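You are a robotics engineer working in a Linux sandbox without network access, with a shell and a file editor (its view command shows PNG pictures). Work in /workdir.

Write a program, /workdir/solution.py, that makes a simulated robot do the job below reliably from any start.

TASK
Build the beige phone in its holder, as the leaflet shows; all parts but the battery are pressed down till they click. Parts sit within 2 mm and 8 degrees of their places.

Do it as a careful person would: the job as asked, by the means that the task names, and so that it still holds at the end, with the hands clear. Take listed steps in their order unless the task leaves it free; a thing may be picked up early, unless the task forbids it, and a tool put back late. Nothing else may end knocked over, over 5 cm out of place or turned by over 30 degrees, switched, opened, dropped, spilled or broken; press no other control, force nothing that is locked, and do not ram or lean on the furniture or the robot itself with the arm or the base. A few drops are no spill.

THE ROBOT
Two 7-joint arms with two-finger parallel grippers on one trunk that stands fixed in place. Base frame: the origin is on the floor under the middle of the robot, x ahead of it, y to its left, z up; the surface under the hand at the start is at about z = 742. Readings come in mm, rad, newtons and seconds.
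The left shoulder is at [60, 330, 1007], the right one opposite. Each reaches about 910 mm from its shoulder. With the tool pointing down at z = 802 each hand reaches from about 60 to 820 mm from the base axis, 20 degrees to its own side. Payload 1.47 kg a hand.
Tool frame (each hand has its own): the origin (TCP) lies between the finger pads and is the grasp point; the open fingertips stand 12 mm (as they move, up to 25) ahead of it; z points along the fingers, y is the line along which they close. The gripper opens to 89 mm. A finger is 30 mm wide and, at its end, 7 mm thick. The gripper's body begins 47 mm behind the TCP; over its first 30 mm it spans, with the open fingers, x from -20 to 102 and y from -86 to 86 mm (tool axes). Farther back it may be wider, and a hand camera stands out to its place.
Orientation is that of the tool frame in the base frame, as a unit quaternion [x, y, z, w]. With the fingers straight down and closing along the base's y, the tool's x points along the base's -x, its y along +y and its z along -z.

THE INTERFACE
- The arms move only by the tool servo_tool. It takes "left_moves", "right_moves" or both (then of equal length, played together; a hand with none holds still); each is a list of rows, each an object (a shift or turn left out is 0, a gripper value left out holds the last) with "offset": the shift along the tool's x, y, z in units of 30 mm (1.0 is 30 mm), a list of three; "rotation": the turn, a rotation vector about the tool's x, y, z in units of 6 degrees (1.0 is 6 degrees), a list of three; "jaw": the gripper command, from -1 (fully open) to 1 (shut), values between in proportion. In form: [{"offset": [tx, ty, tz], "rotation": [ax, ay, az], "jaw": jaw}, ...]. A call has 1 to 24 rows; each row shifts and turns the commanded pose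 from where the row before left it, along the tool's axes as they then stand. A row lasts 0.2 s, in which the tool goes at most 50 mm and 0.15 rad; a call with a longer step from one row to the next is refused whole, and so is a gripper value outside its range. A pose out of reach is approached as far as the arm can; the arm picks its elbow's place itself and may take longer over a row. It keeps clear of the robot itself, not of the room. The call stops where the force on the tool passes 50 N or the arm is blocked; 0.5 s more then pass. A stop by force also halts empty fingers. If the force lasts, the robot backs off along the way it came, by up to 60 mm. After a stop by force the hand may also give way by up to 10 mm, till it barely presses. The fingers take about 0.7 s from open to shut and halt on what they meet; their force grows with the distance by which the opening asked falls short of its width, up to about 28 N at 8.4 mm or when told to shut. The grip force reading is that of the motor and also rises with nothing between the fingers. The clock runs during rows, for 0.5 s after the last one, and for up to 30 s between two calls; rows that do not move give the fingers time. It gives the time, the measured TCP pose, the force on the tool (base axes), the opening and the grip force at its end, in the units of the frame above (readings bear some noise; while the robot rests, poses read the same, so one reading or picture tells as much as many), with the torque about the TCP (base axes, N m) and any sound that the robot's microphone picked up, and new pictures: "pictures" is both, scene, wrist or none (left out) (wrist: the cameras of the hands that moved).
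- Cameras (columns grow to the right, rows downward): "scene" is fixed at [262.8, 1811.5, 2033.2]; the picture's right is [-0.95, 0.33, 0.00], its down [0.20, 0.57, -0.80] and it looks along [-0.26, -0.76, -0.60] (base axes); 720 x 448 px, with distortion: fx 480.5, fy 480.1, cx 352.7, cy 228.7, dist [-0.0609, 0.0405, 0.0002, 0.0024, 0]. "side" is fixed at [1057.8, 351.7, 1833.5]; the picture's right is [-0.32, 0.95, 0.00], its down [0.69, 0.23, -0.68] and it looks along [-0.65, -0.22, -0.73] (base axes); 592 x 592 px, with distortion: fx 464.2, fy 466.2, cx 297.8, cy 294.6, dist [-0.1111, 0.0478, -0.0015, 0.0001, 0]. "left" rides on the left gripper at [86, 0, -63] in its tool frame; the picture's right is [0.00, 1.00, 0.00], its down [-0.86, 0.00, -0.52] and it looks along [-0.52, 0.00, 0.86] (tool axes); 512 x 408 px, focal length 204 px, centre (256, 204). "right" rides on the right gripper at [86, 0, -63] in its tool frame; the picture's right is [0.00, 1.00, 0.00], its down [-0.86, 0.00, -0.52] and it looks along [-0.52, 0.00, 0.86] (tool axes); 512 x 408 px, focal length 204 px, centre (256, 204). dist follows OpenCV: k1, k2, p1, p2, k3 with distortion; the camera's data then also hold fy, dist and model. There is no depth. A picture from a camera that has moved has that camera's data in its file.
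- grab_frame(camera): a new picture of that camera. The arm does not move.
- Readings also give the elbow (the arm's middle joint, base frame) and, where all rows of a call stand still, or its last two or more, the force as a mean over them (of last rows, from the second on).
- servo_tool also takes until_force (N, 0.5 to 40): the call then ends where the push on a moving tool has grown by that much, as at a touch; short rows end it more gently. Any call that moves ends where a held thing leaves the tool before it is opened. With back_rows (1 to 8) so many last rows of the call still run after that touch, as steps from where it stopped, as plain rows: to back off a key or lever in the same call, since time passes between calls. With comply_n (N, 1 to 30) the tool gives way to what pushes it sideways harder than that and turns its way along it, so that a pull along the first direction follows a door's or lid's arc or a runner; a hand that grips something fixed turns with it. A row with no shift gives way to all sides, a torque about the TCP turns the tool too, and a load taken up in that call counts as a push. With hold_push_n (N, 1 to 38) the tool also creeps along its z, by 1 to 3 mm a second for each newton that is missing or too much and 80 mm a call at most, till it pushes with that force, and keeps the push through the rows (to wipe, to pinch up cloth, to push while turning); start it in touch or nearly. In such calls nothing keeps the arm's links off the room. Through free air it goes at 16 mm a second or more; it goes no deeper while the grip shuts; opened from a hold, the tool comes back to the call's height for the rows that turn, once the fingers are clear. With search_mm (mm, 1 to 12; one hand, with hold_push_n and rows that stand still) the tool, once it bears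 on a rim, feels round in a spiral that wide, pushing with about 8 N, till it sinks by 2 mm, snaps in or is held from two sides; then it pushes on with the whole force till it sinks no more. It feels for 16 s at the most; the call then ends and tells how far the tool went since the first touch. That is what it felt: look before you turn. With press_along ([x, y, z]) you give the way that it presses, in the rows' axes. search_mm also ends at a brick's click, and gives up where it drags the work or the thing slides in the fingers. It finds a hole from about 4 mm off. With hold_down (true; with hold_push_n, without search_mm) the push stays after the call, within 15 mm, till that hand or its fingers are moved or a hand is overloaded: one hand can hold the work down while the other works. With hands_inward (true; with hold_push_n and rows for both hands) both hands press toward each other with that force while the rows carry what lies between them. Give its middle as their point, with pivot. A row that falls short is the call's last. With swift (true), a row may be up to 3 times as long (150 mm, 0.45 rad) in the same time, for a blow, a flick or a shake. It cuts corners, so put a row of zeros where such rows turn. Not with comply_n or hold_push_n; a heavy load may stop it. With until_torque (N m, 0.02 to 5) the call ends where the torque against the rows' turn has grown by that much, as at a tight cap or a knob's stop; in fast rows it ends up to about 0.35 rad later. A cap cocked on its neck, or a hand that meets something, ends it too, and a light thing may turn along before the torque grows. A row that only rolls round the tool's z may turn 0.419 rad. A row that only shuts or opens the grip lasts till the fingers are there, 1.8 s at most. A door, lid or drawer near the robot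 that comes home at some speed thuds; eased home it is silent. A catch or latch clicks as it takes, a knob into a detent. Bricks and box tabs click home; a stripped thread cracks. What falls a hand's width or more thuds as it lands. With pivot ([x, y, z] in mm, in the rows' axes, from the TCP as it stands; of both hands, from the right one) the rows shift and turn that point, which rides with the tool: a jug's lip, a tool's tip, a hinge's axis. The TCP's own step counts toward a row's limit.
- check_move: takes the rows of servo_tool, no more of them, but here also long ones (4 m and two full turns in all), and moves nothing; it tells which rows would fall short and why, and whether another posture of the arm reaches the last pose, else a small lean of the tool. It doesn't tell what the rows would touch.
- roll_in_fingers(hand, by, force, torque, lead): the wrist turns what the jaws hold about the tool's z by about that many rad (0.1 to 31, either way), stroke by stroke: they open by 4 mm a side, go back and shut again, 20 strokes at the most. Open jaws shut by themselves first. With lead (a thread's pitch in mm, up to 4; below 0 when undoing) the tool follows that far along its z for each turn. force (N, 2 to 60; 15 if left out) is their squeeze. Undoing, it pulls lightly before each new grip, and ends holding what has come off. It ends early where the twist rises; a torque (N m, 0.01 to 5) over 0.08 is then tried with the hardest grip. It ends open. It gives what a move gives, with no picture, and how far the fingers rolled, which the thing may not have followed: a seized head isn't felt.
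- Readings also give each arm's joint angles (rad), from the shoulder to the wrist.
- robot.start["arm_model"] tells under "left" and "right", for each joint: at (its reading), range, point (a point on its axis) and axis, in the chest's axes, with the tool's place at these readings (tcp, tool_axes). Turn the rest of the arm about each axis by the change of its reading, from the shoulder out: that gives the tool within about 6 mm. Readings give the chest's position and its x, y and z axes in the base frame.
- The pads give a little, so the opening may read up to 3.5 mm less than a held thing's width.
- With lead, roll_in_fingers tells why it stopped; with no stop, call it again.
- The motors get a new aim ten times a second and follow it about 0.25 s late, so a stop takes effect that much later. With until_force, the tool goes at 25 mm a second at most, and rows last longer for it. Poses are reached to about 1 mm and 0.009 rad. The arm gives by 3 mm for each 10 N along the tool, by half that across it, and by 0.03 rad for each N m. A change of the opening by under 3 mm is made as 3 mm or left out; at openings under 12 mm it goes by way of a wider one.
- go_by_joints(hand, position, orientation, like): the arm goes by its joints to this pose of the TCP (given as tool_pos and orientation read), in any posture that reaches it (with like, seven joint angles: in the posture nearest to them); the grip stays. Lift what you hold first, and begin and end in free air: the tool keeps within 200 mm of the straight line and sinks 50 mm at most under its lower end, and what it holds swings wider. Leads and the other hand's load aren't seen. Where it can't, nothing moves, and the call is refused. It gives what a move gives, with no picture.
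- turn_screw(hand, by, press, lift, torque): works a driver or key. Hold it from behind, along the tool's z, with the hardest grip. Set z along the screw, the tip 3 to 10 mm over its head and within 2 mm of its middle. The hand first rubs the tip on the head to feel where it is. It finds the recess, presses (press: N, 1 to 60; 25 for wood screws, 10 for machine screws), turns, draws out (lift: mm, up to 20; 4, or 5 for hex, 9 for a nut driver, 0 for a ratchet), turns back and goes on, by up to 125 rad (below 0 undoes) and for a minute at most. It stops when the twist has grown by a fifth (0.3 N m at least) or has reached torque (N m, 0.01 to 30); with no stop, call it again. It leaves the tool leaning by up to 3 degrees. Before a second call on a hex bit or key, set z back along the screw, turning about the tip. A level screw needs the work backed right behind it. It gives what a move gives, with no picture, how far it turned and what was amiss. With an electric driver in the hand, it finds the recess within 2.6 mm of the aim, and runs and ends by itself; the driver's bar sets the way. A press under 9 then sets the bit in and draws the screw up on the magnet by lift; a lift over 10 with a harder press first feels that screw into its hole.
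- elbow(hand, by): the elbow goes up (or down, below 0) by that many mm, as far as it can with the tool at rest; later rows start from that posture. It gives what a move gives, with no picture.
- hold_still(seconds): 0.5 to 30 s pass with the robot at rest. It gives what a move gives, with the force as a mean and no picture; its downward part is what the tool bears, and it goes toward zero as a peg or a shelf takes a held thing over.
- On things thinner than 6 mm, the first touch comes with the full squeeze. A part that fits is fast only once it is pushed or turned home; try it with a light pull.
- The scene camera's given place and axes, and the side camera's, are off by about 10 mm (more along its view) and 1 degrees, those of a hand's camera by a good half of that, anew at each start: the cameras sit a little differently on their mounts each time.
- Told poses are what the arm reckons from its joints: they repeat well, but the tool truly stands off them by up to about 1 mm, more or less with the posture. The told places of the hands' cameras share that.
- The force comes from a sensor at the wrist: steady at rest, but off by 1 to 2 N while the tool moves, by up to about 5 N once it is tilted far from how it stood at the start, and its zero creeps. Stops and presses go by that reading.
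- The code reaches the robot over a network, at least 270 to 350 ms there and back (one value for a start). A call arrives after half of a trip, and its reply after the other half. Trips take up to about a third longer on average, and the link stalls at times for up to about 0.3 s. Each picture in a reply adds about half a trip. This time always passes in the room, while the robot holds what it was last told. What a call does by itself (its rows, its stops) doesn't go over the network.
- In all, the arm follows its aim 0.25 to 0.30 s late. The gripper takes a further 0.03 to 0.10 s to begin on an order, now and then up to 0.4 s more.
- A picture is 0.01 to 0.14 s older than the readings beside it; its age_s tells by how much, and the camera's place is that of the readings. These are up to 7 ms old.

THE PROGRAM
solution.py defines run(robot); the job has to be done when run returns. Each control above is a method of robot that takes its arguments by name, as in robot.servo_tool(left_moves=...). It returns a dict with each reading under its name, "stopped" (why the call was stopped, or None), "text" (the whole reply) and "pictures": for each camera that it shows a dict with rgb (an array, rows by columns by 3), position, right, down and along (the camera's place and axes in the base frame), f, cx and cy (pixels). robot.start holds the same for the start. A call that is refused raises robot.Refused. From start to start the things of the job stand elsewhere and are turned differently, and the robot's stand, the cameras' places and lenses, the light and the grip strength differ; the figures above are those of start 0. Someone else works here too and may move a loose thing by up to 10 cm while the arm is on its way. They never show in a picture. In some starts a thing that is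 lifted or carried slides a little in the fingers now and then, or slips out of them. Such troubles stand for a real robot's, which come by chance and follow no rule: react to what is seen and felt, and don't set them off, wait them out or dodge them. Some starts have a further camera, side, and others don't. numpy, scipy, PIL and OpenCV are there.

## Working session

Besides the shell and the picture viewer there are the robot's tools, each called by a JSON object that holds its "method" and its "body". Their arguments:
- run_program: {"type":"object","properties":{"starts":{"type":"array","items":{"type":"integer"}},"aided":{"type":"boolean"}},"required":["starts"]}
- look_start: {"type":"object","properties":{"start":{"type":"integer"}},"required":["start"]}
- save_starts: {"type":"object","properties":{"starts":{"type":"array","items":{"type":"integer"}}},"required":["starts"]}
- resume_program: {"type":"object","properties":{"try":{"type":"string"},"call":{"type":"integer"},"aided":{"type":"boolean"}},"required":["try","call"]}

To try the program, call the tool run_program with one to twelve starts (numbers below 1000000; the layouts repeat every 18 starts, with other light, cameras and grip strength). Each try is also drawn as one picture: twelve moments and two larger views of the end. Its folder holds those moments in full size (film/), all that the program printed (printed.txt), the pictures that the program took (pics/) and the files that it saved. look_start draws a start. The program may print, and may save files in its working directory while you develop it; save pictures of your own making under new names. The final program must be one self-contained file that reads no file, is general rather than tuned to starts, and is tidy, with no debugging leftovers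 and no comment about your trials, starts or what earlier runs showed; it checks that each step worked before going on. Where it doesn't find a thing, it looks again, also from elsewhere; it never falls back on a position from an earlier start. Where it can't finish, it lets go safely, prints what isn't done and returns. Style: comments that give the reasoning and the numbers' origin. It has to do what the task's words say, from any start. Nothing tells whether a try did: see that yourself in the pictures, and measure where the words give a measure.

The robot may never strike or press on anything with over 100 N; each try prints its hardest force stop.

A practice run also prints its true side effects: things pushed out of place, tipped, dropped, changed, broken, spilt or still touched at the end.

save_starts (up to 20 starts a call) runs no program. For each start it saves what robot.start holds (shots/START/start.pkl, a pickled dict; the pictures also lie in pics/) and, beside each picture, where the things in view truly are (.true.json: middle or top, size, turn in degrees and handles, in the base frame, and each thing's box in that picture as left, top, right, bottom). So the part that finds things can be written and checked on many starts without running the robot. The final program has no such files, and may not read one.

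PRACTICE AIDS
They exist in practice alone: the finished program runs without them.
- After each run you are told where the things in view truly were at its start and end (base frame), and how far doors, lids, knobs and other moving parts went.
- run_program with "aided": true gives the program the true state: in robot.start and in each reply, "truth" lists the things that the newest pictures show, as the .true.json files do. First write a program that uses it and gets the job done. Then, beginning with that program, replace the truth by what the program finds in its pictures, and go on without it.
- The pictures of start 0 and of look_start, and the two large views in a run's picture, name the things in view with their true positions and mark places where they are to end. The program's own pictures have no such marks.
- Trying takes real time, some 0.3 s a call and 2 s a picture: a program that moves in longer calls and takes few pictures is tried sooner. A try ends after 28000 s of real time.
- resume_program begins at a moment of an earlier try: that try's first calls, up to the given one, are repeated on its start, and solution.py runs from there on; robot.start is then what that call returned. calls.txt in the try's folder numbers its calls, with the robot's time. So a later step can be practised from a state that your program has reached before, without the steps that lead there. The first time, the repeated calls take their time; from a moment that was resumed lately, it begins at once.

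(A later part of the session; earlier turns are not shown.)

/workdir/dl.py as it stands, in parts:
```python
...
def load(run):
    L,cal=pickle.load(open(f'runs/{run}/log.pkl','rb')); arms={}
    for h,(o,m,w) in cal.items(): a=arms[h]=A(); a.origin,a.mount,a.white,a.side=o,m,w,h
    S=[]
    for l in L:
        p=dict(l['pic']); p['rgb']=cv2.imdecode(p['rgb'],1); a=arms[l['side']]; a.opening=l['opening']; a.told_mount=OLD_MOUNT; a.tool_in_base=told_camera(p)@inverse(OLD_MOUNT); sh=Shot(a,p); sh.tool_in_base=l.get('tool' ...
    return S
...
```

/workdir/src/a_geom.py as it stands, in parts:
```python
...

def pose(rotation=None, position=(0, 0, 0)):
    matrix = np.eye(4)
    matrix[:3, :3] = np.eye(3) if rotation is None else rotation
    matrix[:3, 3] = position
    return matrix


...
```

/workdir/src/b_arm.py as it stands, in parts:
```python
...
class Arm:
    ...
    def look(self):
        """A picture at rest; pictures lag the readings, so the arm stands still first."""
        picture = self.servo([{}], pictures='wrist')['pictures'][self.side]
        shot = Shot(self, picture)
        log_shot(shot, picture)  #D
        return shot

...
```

View /workdir/runs/033_start126/film.png

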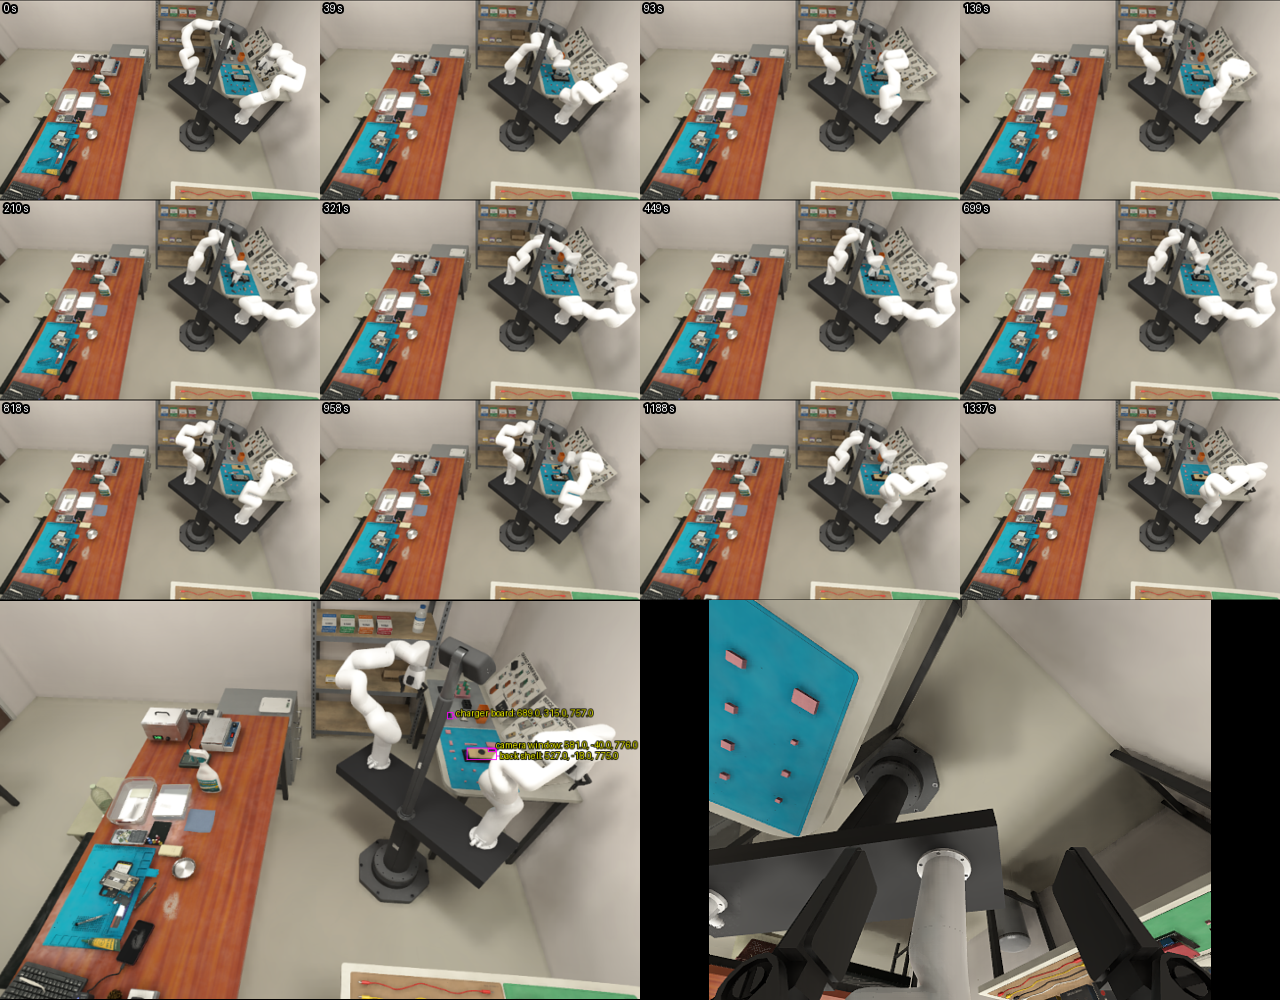

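```bash
cd /workdir && ls runs/033_start126/pics | head -6; ls runs/033_start126/pics | wc -l; cat $(ls runs/033_start126/pics/*.json | tail -1)
cat > verify.py <<'EOF'
"""verify.py RUN start:x,y ... : top-down views of the open phone (battery just laid in) and of the last look."""
import sys, glob, json, numpy as np, cv2
run = sys.argv[1]
S = 2.6
u, v = np.meshgrid(np.arange(-48, 48, 1 / S), np.arange(90, -90, -1 / S))
def warp(f, cx, cy, z, yaw=-135):
    c = json.load(open(f[:-4] + '.json')); a = np.radians(yaw)
    P = np.stack([cx + u * np.cos(a) - v * np.sin(a), cy + u * np.sin(a) + v * np.cos(a), 0 * u + z], -1) - c['position']
    d = np.maximum(P @ c['along'], 1)
    px = (c['cx'] + c['f'] * (P @ c['right']) / d).astype(np.float32); py = (c['cy'] + c['f'] * (P @ c['down']) / d).astype(np.float32)
    im = cv2.imread(f)
    inside = ((px > 0) & (px < im.shape[1]) & (py > 0) & (py < im.shape[0] * 0.85))
    return cv2.remap(im, px, py, cv2.INTER_CUBIC), inside.mean(), np.linalg.norm(P[len(P) // 2, P.shape[1] // 2])
cols = []
for arg in sys.argv[2:]:
    s, xy = arg.split(':'); cx, cy = map(float, xy.split(','))
    files = [f for f in sorted(glob.glob(f'runs/{run}_start{s}/pics/*.png'), key=lambda f: int(f.split('/')[-1].split('_')[0])) if 'left' in f or 'right' in f]
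    best = []
    for i, f in enumerate(files):
        w, cover, dist = warp(f, cx, cy, 770)
        if dist > 200: continue
        mid = w[(np.abs(u) < 25) & (v > -55) & (v < 35)].astype(float)
        yellow = ((mid[:, 0] < 0.6 * mid[:, 1]) & (mid[:, 2] > 0.9 * mid[:, 1]) & (mid[:, 2] < 1.2 * mid[:, 1]) & (mid[:, 1] > 110)).mean()
        if yellow > 0.025 and len(best) < 2: best.append((cover, w))
    tiles = [w for _, w in sorted(best, key=lambda b: -b[0])[:1]] or [0 * w]
    tiles.append(warp(files[-1], cx, cy, 776)[0])
    col = np.vstack(tiles); cv2.putText(col, s, (4, 20), 0, 0.7, (0, 255, 255), 2); cols.append(col)
cv2.imwrite('v/a.png', np.hstack(cols))
EOF
python3 verify.py 033 126:527,-18 129:633,89 130:527,-18 131:668,53 132:562,18 133:633,89 134:704,-53 135:597,53
```

```text
000_left.json
000_left.png
000_right.json
000_right.png
000_scene.json
000_scene.png
196
{"position": [590.0, -16.9, 830.2], "right": [0.9064, -0.4224, -0.0027], "down": [-0.3074, -0.6641, 0.6815], "along": [-0.2896, -0.617, -0.7318], "f": 204.5, "cx": 256.0, "cy": 204.0, "age_s": 0.031}
```

View /workdir/v/a.png

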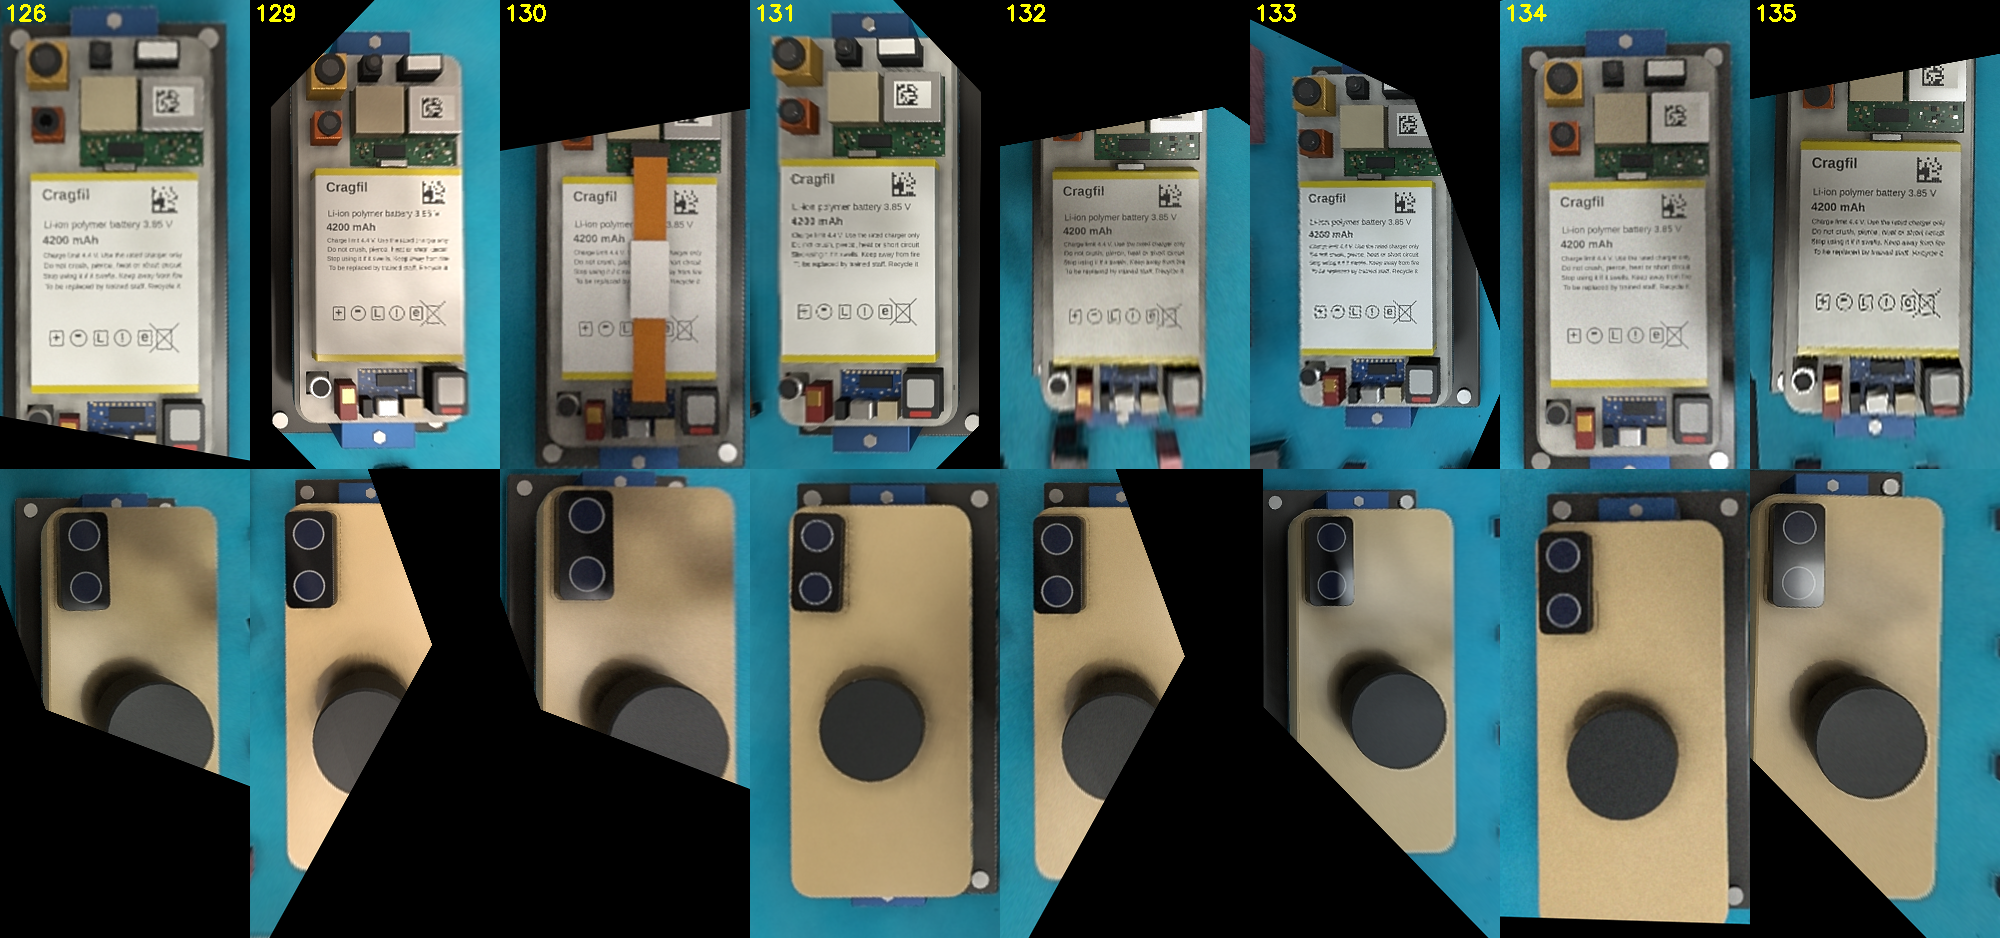

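```bash
cd /workdir && cat > t80.py <<'EOF'
import sys, glob, json, numpy as np, cv2
S = 7
u, v = np.meshgrid(np.arange(-14, 14, 1 / S), np.arange(60, -60, -1 / S))
def warp(f, cx, cy, z, yaw):
    c = json.load(open(f[:-4] + '.json')); a = np.radians(yaw)
    P = np.stack([cx + u * np.cos(a) - v * np.sin(a), cy + u * np.sin(a) + v * np.cos(a), 0 * u + z], -1) - c['position']
    d = np.maximum(P @ c['along'], 1)
    px = (c['cx'] + c['f'] * (P @ c['right']) / d).astype(np.float32); py = (c['cy'] + c['f'] * (P @ c['down']) / d).astype(np.float32)
    im = cv2.imread(f)
    return cv2.remap(im, px, py, cv2.INTER_CUBIC), ((px > 0) & (px < 512) & (py > 0) & (py < 350)).mean(), np.linalg.norm(P[len(P) // 2, P.shape[1] // 2])
cols = []
for s, cx, cy, yaw in [(126, 516, -12, -135), (129, 622, 94, -135), (134, 693, -48, -135), (130, 516, -12, 45), (131, 657, 58, 45), (135, 587, 58, 45)]:
    files = [f for f in sorted(glob.glob(f'runs/033_start{s}/pics/*.png'), key=lambda f: int(f.split('/')[-1].split('_')[0])) if 'left' in f or 'right' in f]
    got = []
    for f in files:
        w, cover, dist = warp(f, cx, cy, 771, -135)
        m = w.astype(float); o = ((m[..., 2] > 1.35 * m[..., 1]) & (m[..., 1] > 1.6 * m[..., 0]) & (m[..., 2] > 110)).mean()
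        if o > 0.12 and dist < 200 and cover > 0.95: got.append((dist, w))
    for d, w in sorted(got, key=lambda g: g[0])[:2 if s in (126, 130) else 1]:
        w = w.copy(); cv2.putText(w, f'{s} {yaw}', (4, 20), 0, 0.6, (0, 255, 255), 2); cols.append(w)
cv2.imwrite('v/a.png', np.hstack(cols))
EOF
python3 t80.py; ls v | head -50; python3 - <<'EOF'
import json,glob
for s in range(18):
    fs=glob.glob(f'/workdir/shots/{s}/pics/*.true.json')
    seen={}
    for f in fs:
        d=json.load(open(f)); d=d if isinstance(d,list) else d.get('things',d)
        for t in d: seen[t['name']]=t
    if s==0: print(seen.get('flex cable'), seen.get('camera window'))
    print(s,{k[:8]:round((seen[k]['yaw']+135+180)%360-180) for k in ('flex cable','back shell','camera window','earpiece','upper cover','lower cover','new battery') if k in seen})
EOF
```

```text
a.png
b.png
cal12.pkl
close0.pkl
close1.pkl
close12.pkl
close14.pkl
close15.pkl
close2.pkl
close3.pkl
close4.pkl
close5.pkl
close6.pkl
close7.pkl
close9.pkl
count.txt
f1.txt
f2.txt
known0.pkl
known1.pkl
known12.pkl
known14.pkl
known15.pkl
known2.pkl
known3.pkl
known4.pkl
known5.pkl
known6.pkl
known7.pkl
known9.pkl
o1
o2
o2.txt
phones.pkl
{'name': 'flex cable', 'centre': [530.0, 88.0, 745.0], 'size': [14.0, 101.0, 6.0], 'yaw': -138.0, 'tilt': 0, 'foot_top_z': [742.0, 748.0], 'box': [158, 170, 201, 210]} {'name': 'camera window', 'centre': [432.0, 107.0, 749.0], 'size': [19.0, 38.0, 3.0], 'yaw': -135.0, 'tilt': 43, 'foot_top_z': [742.0, 757.0], 'box': [169, 119, 189, 146]}
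0 {'flex cab': -3, 'back she': -180, 'camera w': 0, 'earpiece': 1, 'upper co': 107, 'lower co': 61, 'new batt': 0}
1 {'flex cab': 171, 'back she': 104, 'camera w': -3, 'upper co': -113, 'lower co': -7, 'new batt': -11}
2 {'flex cab': -3, 'back she': 88, 'camera w': -34, 'earpiece': -28, 'upper co': 64, 'lower co': -167, 'new batt': -1}
3 {'flex cab': 21, 'back she': 1, 'camera w': 4, 'earpiece': -27, 'upper co': 115, 'lower co': -104, 'new batt': -4}
4 {'flex cab': -168, 'back she': 17, 'camera w': 0, 'earpiece': -25, 'upper co': -98, 'lower co': -17, 'new batt': -5}
5 {'flex cab': -172, 'back she': -8, 'camera w': -7, 'earpiece': -15, 'upper co': 108, 'lower co': 144, 'new batt': 0}
6 {'flex cab': -4, 'back she': -172, 'camera w': -5, 'earpiece': -16, 'upper co': -57, 'lower co': 0, 'new batt': 0}
7 {'flex cab': -176, 'back she': 175, 'camera w': -13, 'earpiece': 3, 'upper co': 87, 'lower co': -170, 'new batt': 5}
8 {'flex cab': 5, 'back she': -19, 'camera w': -14, 'earpiece': -2, 'upper co': 2, 'lower co': 51, 'new batt': 0}
9 {'flex cab': 173, 'back she': -13, 'camera w': 2, 'earpiece': 9, 'upper co': -135, 'lower co': -81, 'new batt': -1}
10 {'flex cab': 169, 'back she': -153, 'camera w': 17, 'earpiece': 73, 'upper co': 105, 'lower co': -54, 'new batt': 45}
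11 {'flex cab': -23, 'back she': 7, 'camera w': 9, 'earpiece': -14, 'upper co': 165, 'lower co': -86, 'new batt': -6}
12 {'flex cab': 17, 'back she': 45, 'camera w': 33, 'earpiece': 52, 'upper co': 14, 'lower co': 67, 'new batt': 39}
13 {'flex cab': -3, 'back she': 12, 'camera w': 14, 'earpiece': -34, 'upper co': 67, 'lower co': 159, 'new batt': 0}
14 {'flex cab': -144, 'back she': -88, 'camera w': 11, 'earpiece': -1, 'upper co': -30, 'lower co': 53, 'new batt': 4}
15 {'flex cab': -170, 'back she': -177, 'camera w': 20, 'earpiece': -4, 'upper co': 92, 'lower co': 62, 'new batt': 0}
16 {'flex cab': -2, 'back she': -10, 'camera w': 17, 'earpiece': -4, 'upper co': 97, 'lower co': 76, 'new batt': -3}
17 {'flex cab': -3, 'back she': -4, 'camera w': 0, 'upper co': 3, 'lower co': 117, 'new batt': 4}
```

View /workdir/v/a.png

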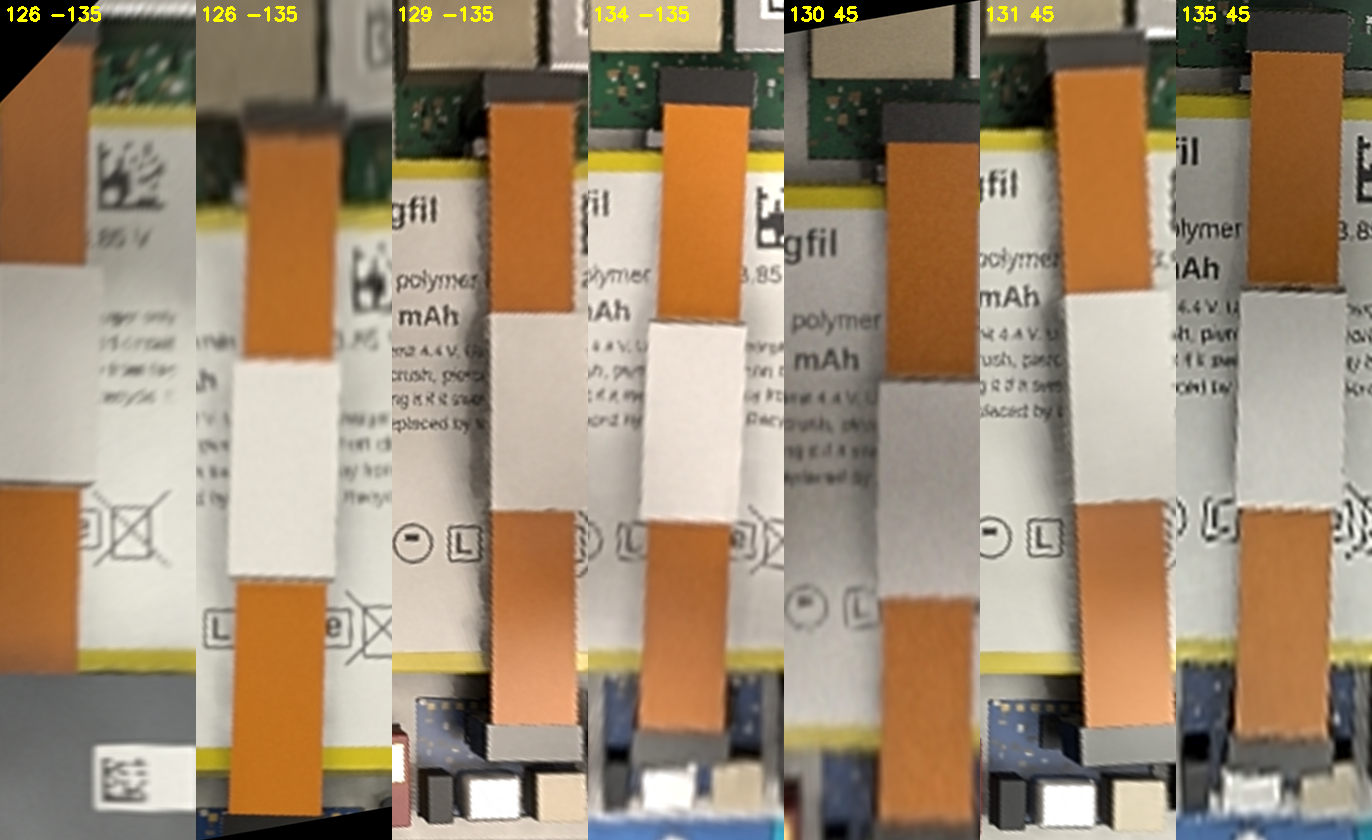

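{"method": "run_program", "body": {"starts": [136,137,139,140,141,142,143,146]}}

```text
start 136: the program ran to its end; ended at 1363 s after 668 calls; force stops 0; side effects: none; picture: runs/034_start136/film.png
truly, at the start (base frame, mm): new battery middle [670.0, 115.0, 752.0], turned -90.0 degrees; new main board middle [617.0, -221.0, 744.0], turned -83.0 degrees; port board middle [623.0, -131.0, 744.0], turned -84.0 degrees; main camera middle [407.0, -222.0, 746.0], turned -71.0 degrees; wide camera middle [395.0, -96.0, 745.0], turned 103.0 degrees; headphone socket middle [460.0, -105.0, 752.0], turned -90.0 degrees; speaker box middle [555.0, -67.0, 745.0], turned -75.0 degrees; flex cable middle [574.0, 109.0, 748.0], turned 34.0 degrees; upper cover middle [423.0, -161.0, 745.0], turned -30.0 degrees; lower cover middle [478.0, 136.0, 743.0], turned 171.0 degrees; back shell middle [617.0, 235.0, 751.0], turned 72.0 degrees; camera window middle [435.0, -11.0, 749.0], turned -118.0 degrees; charger board middle [465.0, 360.0, 757.0], turned -90.0 degrees; contact frame middle [555.0, 360.0, 748.0], turned -90.0 degrees; case sleeve middle [655.0, 350.0, 785.0], turned -90.0 degrees; dust stopper middle [460.0, 460.0, 750.0], turned -90.0 degrees
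truly, at the end (base frame, mm): new battery middle [574.0, 10.0, 768.0], turned -90.0 degrees; new main board middle [631.0, 0.0, 768.0], turned -90.0 degrees; flex cable middle [574.0, 6.0, 770.0], turned 94.0 degrees; upper cover middle [637.0, 1.0, 770.0], turned -89.0 degrees; lower cover middle [522.0, 10.0, 770.0], turned -91.0 degrees; back shell middle [585.0, 10.0, 775.0], turned -90.0 degrees; camera window middle [639.0, 33.0, 776.0], turned -90.0 degrees; charger board middle [465.0, 360.0, 757.0], turned -90.0 degrees; contact frame middle [555.0, 360.0, 748.0], turned -90.0 degrees; lithium cell middle [560.0, 595.0, 774.0], turned 110.0 degrees; cell carrier middle [600.0, 490.0, 754.0], turned -90.0 degrees; case sleeve middle [655.0, 350.0, 785.0], turned -90.0 degrees; lithium cell middle [560.0, 645.0, 774.0], turned 70.0 degrees; lithium cell middle [620.0, 595.0, 774.0], turned -10.0 degrees; lithium cell middle [560.0, 695.0, 774.0], turned 30.0 degrees; lithium cell middle [620.0, 645.0, 774.0], turned -50.0 degrees

start 137: the program ran to its end; ended at 1283 s after 661 calls; force stops 0; side effects: none; picture: runs/034_start137/film.png
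truly, at the start (base frame, mm): new battery middle [737.0, -4.0, 752.0], turned -141.0 degrees; new main board middle [593.0, -190.0, 744.0], turned -128.0 degrees; port board middle [583.0, -129.0, 744.0], turned -150.0 degrees; earpiece middle [551.0, -99.0, 745.0], turned -149.0 degrees; front camera middle [426.0, -177.0, 745.0], turned 61.0 degrees; main camera middle [384.0, -82.0, 746.0], turned -115.0 degrees; wide camera middle [555.0, -228.0, 745.0], turned -44.0 degrees; headphone socket middle [428.0, -11.0, 752.0], turned -135.0 degrees; speaker box middle [460.0, 13.0, 745.0], turned -118.0 degrees; flex cable middle [643.0, 71.0, 748.0], turned -158.0 degrees; upper cover middle [691.0, 243.0, 745.0], turned 30.0 degrees; lower cover middle [619.0, 199.0, 743.0], turned 139.0 degrees; back shell middle [792.0, 73.0, 751.0], turned -128.0 degrees; camera window middle [468.0, 68.0, 751.0], turned -126.0 degrees
truly, at the end (base frame, mm): new battery middle [590.0, -10.0, 768.0], turned -135.0 degrees; new main board middle [623.0, -56.0, 768.0], turned -135.0 degrees; port board middle [551.0, 26.0, 768.0], turned -135.0 degrees; flex cable middle [587.0, -12.0, 770.0], turned -137.0 degrees; upper cover middle [628.0, -61.0, 770.0], turned -135.0 degrees; lower cover middle [553.0, 27.0, 770.0], turned -135.0 degrees; back shell middle [598.0, -18.0, 775.0], turned -135.0 degrees; camera window middle [652.0, -40.0, 776.0], turned -135.0 degrees

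start 139: the program ran to its end; ended at 1288 s after 647 calls; force stops 0; side effects: none; picture: runs/034_start139/film.png
truly, at the start (base frame, mm): new battery middle [661.0, -3.0, 752.0], turned -135.0 degrees; new main board middle [461.0, -269.0, 744.0], turned -124.0 degrees; port board middle [572.0, -158.0, 744.0], turned -151.0 degrees; earpiece middle [443.0, -48.0, 745.0], turned -169.0 degrees; front camera middle [372.0, 19.0, 745.0], turned 67.0 degrees; main camera middle [402.0, -15.0, 746.0], turned -119.0 degrees; wide camera middle [531.0, -124.0, 745.0], turned 2.0 degrees; headphone socket middle [357.0, -11.0, 752.0], turned -135.0 degrees; speaker box middle [383.0, 120.0, 745.0], turned -107.0 degrees; flex cable middle [564.0, 58.0, 745.0], turned -138.0 degrees; upper cover middle [593.0, 257.0, 746.0], turned -68.0 degrees; lower cover middle [648.0, -109.0, 742.0], turned 24.0 degrees; back shell middle [736.0, 108.0, 751.0], turned -123.0 degrees; camera window middle [439.0, 110.0, 751.0], turned -121.0 degrees; leaflet middle [754.0, -228.0, 873.0], turned -136.0 degrees; charger board middle [689.0, 315.0, 757.0], turned -135.0 degrees
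truly, at the end (base frame, mm): new battery middle [519.0, -10.0, 768.0], turned -135.0 degrees; new main board middle [552.0, -56.0, 768.0], turned -135.0 degrees; upper cover middle [557.0, -61.0, 770.0], turned -134.0 degrees; lower cover middle [482.0, 27.0, 770.0], turned -134.0 degrees; back shell middle [527.0, -18.0, 775.0], turned -135.0 degrees; camera window middle [581.0, -40.0, 776.0], turned -136.0 degrees; charger board middle [689.0, 315.0, 757.0], turned -135.0 degrees

start 140: the program ran to its end; ended at 1405 s after 690 calls; force stops 0; side effects: none; picture: runs/034_start140/film.png
truly, at the start (base frame, mm): new battery middle [701.0, -44.0, 752.0], turned -131.0 degrees; new main board middle [532.0, -276.0, 744.0], turned -111.0 degrees; port board middle [541.0, -145.0, 744.0], turned -124.0 degrees; earpiece middle [474.0, -102.0, 745.0], turned -136.0 degrees; main camera middle [663.0, -107.0, 748.0], turned 172.0 degrees; wide camera middle [427.0, -255.0, 745.0], turned -129.0 degrees; headphone socket middle [440.0, -89.0, 752.0], turned -147.0 degrees; speaker box middle [400.0, 56.0, 745.0], turned -160.0 degrees; flex cable middle [593.0, 36.0, 747.0], turned 81.0 degrees; upper cover middle [792.0, 72.0, 745.0], turned -165.0 degrees; lower cover middle [671.0, -136.0, 743.0], turned -82.0 degrees; back shell middle [654.0, 161.0, 751.0], turned 137.0 degrees; camera window middle [469.0, 65.0, 748.0], turned -124.0 degrees; leaflet middle [808.0, -220.0, 873.0], turned -139.0 degrees; charger board middle [725.0, 279.0, 757.0], turned -135.0 degrees
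truly, at the end (base frame, mm): new battery middle [554.0, -45.0, 768.0], turned -135.0 degrees; flex cable middle [551.0, -48.0, 770.0], turned 41.0 degrees; upper cover middle [593.0, -96.0, 770.0], turned -135.0 degrees; lower cover middle [518.0, -8.0, 770.0], turned -137.0 degrees; back shell middle [562.0, -53.0, 775.0], turned -135.0 degrees; camera window middle [617.0, -75.0, 776.0], turned -135.0 degrees

start 141: the program ran to its end; ended at 1914 s after 896 calls; force stops 0; side effects: none; picture: runs/034_start141/film.png
truly, at the start (base frame, mm): new battery middle [803.0, 67.0, 752.0], turned -135.0 degrees; new main board middle [548.0, -116.0, 744.0], turned -129.0 degrees; port board middle [716.0, -93.0, 744.0], turned -115.0 degrees; earpiece middle [533.0, -20.0, 745.0], turned -139.0 degrees; main camera middle [631.0, -25.0, 746.0], turned 136.0 degrees; wide camera middle [553.0, 61.0, 745.0], turned 88.0 degrees; headphone socket middle [498.0, 60.0, 752.0], turned -135.0 degrees; vibration motor middle [388.0, 65.0, 744.0], turned -158.0 degrees; speaker box middle [481.0, 106.0, 745.0], turned -140.0 degrees; flex cable middle [715.0, 127.0, 745.0], turned 55.0 degrees; upper cover middle [465.0, 6.0, 746.0], turned -43.0 degrees; lower cover middle [644.0, 289.0, 743.0], turned -73.0 degrees; back shell middle [851.0, 144.0, 751.0], turned 48.0 degrees; camera window middle [620.0, 205.0, 747.0], turned -115.0 degrees
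truly, at the end (base frame, mm): new battery middle [660.0, 62.0, 768.0], turned -135.0 degrees; new main board middle [694.0, 14.0, 768.0], turned -135.0 degrees; flex cable middle [657.0, 58.0, 770.0], turned 44.0 degrees; upper cover middle [699.0, 10.0, 770.0], turned -136.0 degrees; lower cover middle [624.0, 98.0, 770.0], turned -135.0 degrees; back shell middle [668.0, 53.0, 775.0], turned -135.0 degrees; camera window middle [723.0, 31.0, 776.0], turned -135.0 degrees

start 142: the program ran to its end; ended at 1374 s after 669 calls; force stops 0; side effects: none; picture: runs/034_start142/film.png
truly, at the start (base frame, mm): new battery middle [738.0, -73.0, 752.0], turned -138.0 degrees; new main board middle [446.0, -223.0, 748.0], turned -123.0 degrees; port board middle [606.0, -228.0, 744.0], turned -116.0 degrees; earpiece middle [521.0, -130.0, 745.0], turned -139.0 degrees; front camera middle [451.0, -15.0, 745.0], turned -11.0 degrees; main camera middle [516.0, -326.0, 746.0], turned -96.0 degrees; wide camera middle [612.0, -274.0, 745.0], turned -121.0 degrees; headphone socket middle [428.0, -81.0, 752.0], turned -135.0 degrees; vibration motor middle [431.0, -119.0, 744.0], turned -101.0 degrees; speaker box middle [470.0, -106.0, 745.0], turned -125.0 degrees; flex cable middle [669.0, 49.0, 745.0], turned -137.0 degrees; upper cover middle [577.0, 124.0, 746.0], turned -38.0 degrees; lower cover middle [505.0, -79.0, 747.0], turned -59.0 degrees; back shell middle [798.0, 45.0, 751.0], turned -145.0 degrees; camera window middle [507.0, 31.0, 749.0], turned -118.0 degrees; leaflet middle [798.0, -317.0, 873.0], turned -137.0 degrees
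truly, at the end (base frame, mm): new battery middle [590.0, -80.0, 768.0], turned -135.0 degrees; new main board middle [623.0, -127.0, 768.0], turned -135.0 degrees; port board middle [551.0, -45.0, 768.0], turned -135.0 degrees; flex cable middle [587.0, -83.0, 770.0], turned -135.0 degrees; upper cover middle [628.0, -132.0, 770.0], turned -136.0 degrees; lower cover middle [553.0, -44.0, 770.0], turned -135.0 degrees; back shell middle [598.0, -88.0, 775.0], turned -135.0 degrees; camera window middle [652.0, -111.0, 776.0], turned -134.0 degrees

start 143: the program ran to its end; ended at 1405 s after 716 calls; force stops 0; side effects: none; picture: runs/034_start143/film.png
truly, at the start (base frame, mm): new battery middle [737.0, 70.0, 752.0], turned -131.0 degrees; new main board middle [405.0, -87.0, 744.0], turned -138.0 degrees; port board middle [463.0, -69.0, 744.0], turned -141.0 degrees; earpiece middle [600.0, -69.0, 745.0], turned -142.0 degrees; main camera middle [537.0, -7.0, 746.0], turned -76.0 degrees; wide camera middle [429.0, -18.0, 745.0], turned 74.0 degrees; headphone socket middle [428.0, 60.0, 752.0], turned -135.0 degrees; speaker box middle [460.0, 9.0, 748.0], turned -149.0 degrees; flex cable middle [447.0, 99.0, 745.0], turned -138.0 degrees; upper cover middle [635.0, 242.0, 745.0], turned -132.0 degrees; lower cover middle [680.0, 291.0, 743.0], turned -18.0 degrees; back shell middle [772.0, 186.0, 751.0], turned -139.0 degrees; camera window middle [501.0, 178.0, 749.0], turned -135.0 degrees
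truly, at the end (base frame, mm): new battery middle [589.0, 61.0, 768.0], turned -135.0 degrees; new main board middle [623.0, 14.0, 768.0], turned -135.0 degrees; flex cable middle [587.0, 58.0, 770.0], turned -135.0 degrees; upper cover middle [628.0, 10.0, 770.0], turned -135.0 degrees; lower cover middle [553.0, 98.0, 770.0], turned -136.0 degrees; back shell middle [597.0, 53.0, 775.0], turned -135.0 degrees; camera window middle [652.0, 31.0, 776.0], turned -135.0 degrees

start 146: the program ran to its end; ended at 1503 s after 696 calls; force stops 0; side effects: none; picture: runs/034_start146/film.png
truly, at the start (base frame, mm): new battery middle [772.0, -35.0, 752.0], turned -136.0 degrees; new main board middle [460.0, -151.0, 751.0], turned -156.0 degrees; port board middle [645.0, -195.0, 744.0], turned -143.0 degrees; earpiece middle [576.0, -186.0, 745.0], turned -163.0 degrees; main camera middle [372.0, -78.0, 746.0], turned 55.0 degrees; wide camera middle [448.0, -214.0, 745.0], turned -15.0 degrees; headphone socket middle [463.0, -46.0, 752.0], turned -135.0 degrees; speaker box middle [486.0, 74.0, 745.0], turned -135.0 degrees; flex cable middle [663.0, 36.0, 745.0], turned -138.0 degrees; upper cover middle [675.0, 255.0, 745.0], turned -71.0 degrees; lower cover middle [854.0, 54.0, 743.0], turned 58.0 degrees; back shell middle [772.0, 105.0, 751.0], turned -47.0 degrees; camera window middle [561.0, 83.0, 748.0], turned -169.0 degrees
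truly, at the end (base frame, mm): new battery middle [625.0, -45.0, 768.0], turned -135.0 degrees; flex cable middle [622.0, -48.0, 770.0], turned -136.0 degrees; upper cover middle [663.0, -96.0, 770.0], turned -135.0 degrees; lower cover middle [588.0, -8.0, 770.0], turned -135.0 degrees; back shell middle [633.0, -53.0, 775.0], turned -135.0 degrees; camera window middle [687.0, -75.0, 776.0], turned -135.0 degrees
```

```bash
cd /workdir && for d in runs/034_*; do echo "$d: $(wc -c < $d/printed.txt) $(head -c 300 $d/printed.txt)"; done
python3 - <<'EOF'
s=open('/workdir/verify.py').read()
s=s.replace("s, xy = arg.split(':'); cx, cy = map(float, xy.split(','))","s, xy = arg.split(':'); cx, cy, yaw = (list(map(float, xy.split(','))) + [-135])[:3]")
s=s.replace("warp(f, cx, cy, 770)","warp(f, cx, cy, 770, yaw)").replace("warp(files[-1], cx, cy, 776)","warp(files[-1], cx, cy, 776, yaw)")
s=s.replace("len(best) < 2","len(best) < 6")
open('/workdir/verify.py','w').write(s)
EOF
python3 verify.py 034 136:585,10,-90 137:598,-18 139:527,-18 140:562,-53 141:668,53 142:598,-88 143:597,53 146:633,-53
```

```text
runs/034_start136: 0 
runs/034_start137: 0 
runs/034_start139: 0 
runs/034_start140: 0 
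runs/034_start141: 0 
runs/034_start142: 0 
runs/034_start143: 0 
runs/034_start146: 0 
```

View /workdir/v/a.png

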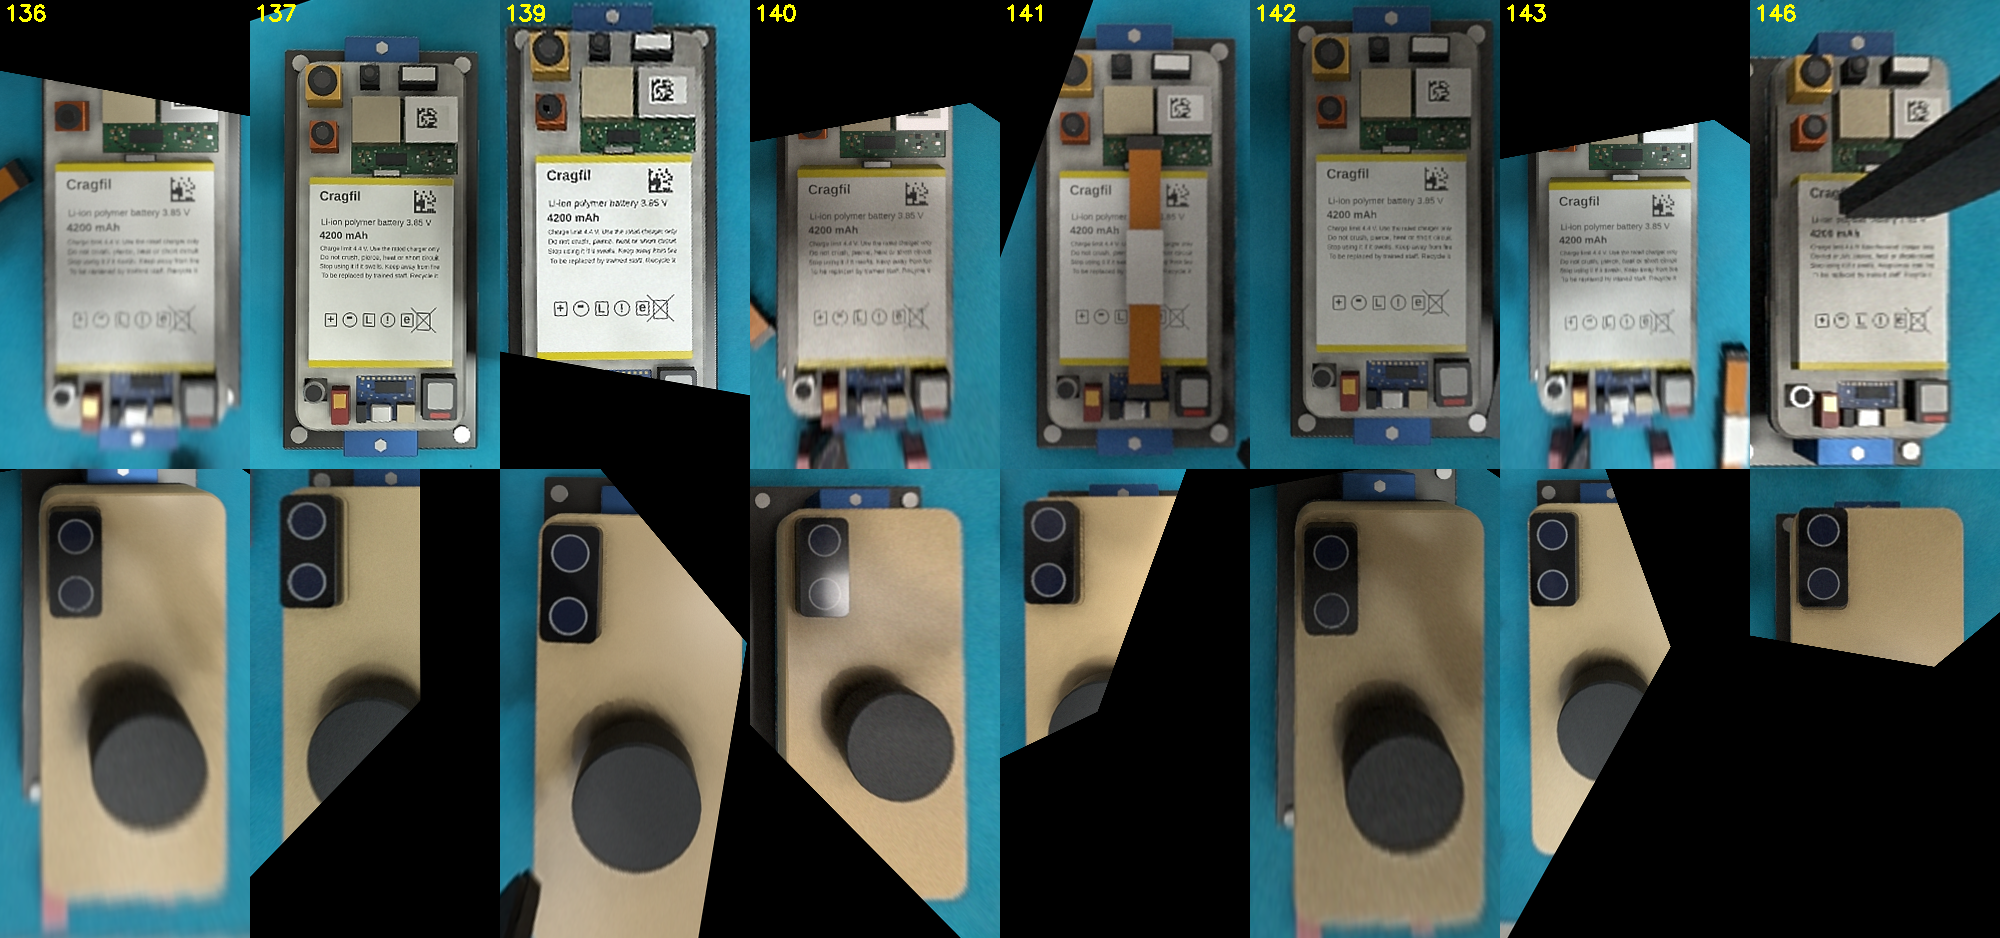

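```bash
cd /workdir && cat > t81.py <<'EOF'
"""Where each picture of a final-build run looks, in phone coordinates."""
import sys, glob, json, numpy as np
run, cx, cy, yaw = sys.argv[1], *map(float, sys.argv[2:5])
times = {int(l.split()[0]): float(l.split()[1]) for l in open(f'runs/{run}/calls.txt') if l.split()[0].isdigit()}
a = np.radians(yaw); R = np.array([[np.cos(a), np.sin(a)], [-np.sin(a), np.cos(a)]])
out = []
for f in sorted(glob.glob(f'runs/{run}/pics/*.json'), key=lambda f: int(f.split('/')[-1].split('_')[0])):
    if 'left' in f or 'right' in f:
        c = json.load(open(f)); n = int(f.split('/')[-1].split('_')[0]); p = np.array(c['position'])
        q = R @ (p[:2] - (cx, cy))
        out.append(f"{n}{f.split('_')[-1][0]}({q[0]:.0f},{q[1]:.0f},{p[2]-742:.0f})")
print(' '.join(out))
EOF
python3 t81.py 034_start141 668 53 -135; head -3 runs/034_start141/calls.txt; ls runs/034_start141/pics | tail -3
```

```text
0l(121,-385,391) 0r(348,-89,378) 7l(45,34,135) 10l(25,-4,165) 13l(-69,24,135) 15l(24,62,134) 18l(-20,-27,166) 20l(-65,-9,135) 33r(46,-30,136) 36r(-33,19,166) 38r(-61,-36,135) 41r(-39,62,136) 44r(-37,4,165) 47r(55,7,136) 57r(70,33,131) 59r(71,118,130) 62r(70,173,130) 66r(199,173,131) 68r(201,119,130) 71r(202,34,130) 73r(201,-52,130) 78l(-210,-143,127) 81l(-209,-58,128) 83l(-210,25,128) 87l(-193,84,127) 90l(-173,99,128) 94l(-60,138,127) 97l(-69,111,127) 101l(-70,27,127) 103l(-70,-59,128) 105l(-70,-144,128) 108l(70,-144,127) 110l(70,-59,128) 112l(200,-144,128) 117r(68,141,104) 120r(50,37,87) 140r(0,-64,113) 142r(10,-110,82) 164l(206,47,101) 166l(259,36,73) 182l(8,57,111) 184l(51,47,85) 203l(128,59,88) 205l(94,37,75) 225l(1,68,99) 227l(-40,98,112) 251r(129,-44,88) 253r(168,-6,72) 272r(12,72,100) 274r(22,23,85) 292r(59,-91,88) 295r(97,-49,74) 311l(-30,46,98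) 314l(3,47,84) 333l(76,37,89) 335l(31,10,75) 349l(-23,61,116) 351l(-33,109,116) 371l(102,-162,88) 374l(62,-181,75) 392l(30,-62,113) 394l(-15,-75,83) 411l(106,-125,94) 415l(140,-114,66) 433l(-11,-65,99) 435l(-54,-79,87) 453l(-246,56,128) 456l(-288,-54,157) 459l(-211,106,137) 461l(-221,36,139) 463l(-220,-33,137) 465l(-100,17,138) 467l(-100,97,137) 470l(-100,167,137) 473l(-52,77,118) 476l(42,45,149) 479l(-82,-57,89) 481l(-136,-116,76) 483l(-76,-94,82) 485l(-77,-28,83) 488l(-210,-144,127) 491l(-210,-60,128) 493l(-210,26,128) 496l(-192,85,127) 499l(-172,100,128) 502l(-60,138,128) 505l(-69,113,126) 508l(-69,27,126) 510l(-70,-59,128) 512l(-70,-145,128) 514l(69,-144,128) 516l(71,-59,127) 518l(200,-143,128) 523r(69,32,132) 526r(71,120,130) 529r(70,174,130) 531r(199,172,130) 533r(201,119,131) 535r(202,34,131) 537r(201,-52,130) 543l(-54,145,126) 546l(-39,0,156) 548l(-245,-66,151) 550l(-329,-65,191) 552l(-250,-67,150) 555l(-213,-38,150) 558l(-218,93,137) 560l(-221,13,138) 562l(-220,-59,138) 564l(-100,-7,137) 566l(-101,72,138) 570l(-100,144,138) 572l(-25,59,115) 575l(-45,102,115) 577l(-77,-28,82) 579l(-76,-97,83) 581l(-210,-144,127) 583l(-209,-58,127) 586l(-210,25,129) 589l(-194,84,128) 592l(-174,98,127) 595l(-60,138,128) 599l(-71,111,128) 602l(-70,27,127) 604l(-70,-58,127) 606l(-70,-145,129) 609l(69,-144,127) 611l(71,-59,128) 614l(199,-144,128) 618r(69,32,133) 620r(70,118,130) 623r(71,174,131) 625r(199,173,130) 627r(201,118,130) 629r(201,34,131) 631r(201,-53,130) 637l(-53,145,128) 639l(-67,8,131) 643l(-243,63,149) 646l(-233,-29,150) 648l(191,-196,86) 650l(158,-219,72) 667l(192,-175,88) 670l(159,-198,73) 683l(-35,-59,96) 686l(-2,-49,84) 705l(-105,82,128) 707l(-170,-24,156) 721l(0,2,128) 723l(-26,-34,100) 725l(-99,-24,122) 728l(-51,11,88) 746l(9,-13,128) 749l(-49,-12,101) 764l(-161,-188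,100) 766l(-178,-137,72) 784l(-2,-55,98) 786l(39,-47,86) 803l(190,-103,103) 806l(143,-111,75) 823l(3,54,101) 825l(-22,24,87) 844l(-254,82,156) 846l(-173,54,157) 867l(-141,-69,132) 869l(-81,-52,86) 884l(-3,18,156) 887l(60,52,110) 908l(-68,-129,105) 911l(-99,-164,77) 927l(-90,-102,102) 929l(-47,-95,74) 942l(-24,65,120) 944l(17,42,91)
1 10.1 s servo_tool
2 11.6 s servo_tool
3 15.6 s go_by_joints
942_left.png
944_left.json
944_left.png
```

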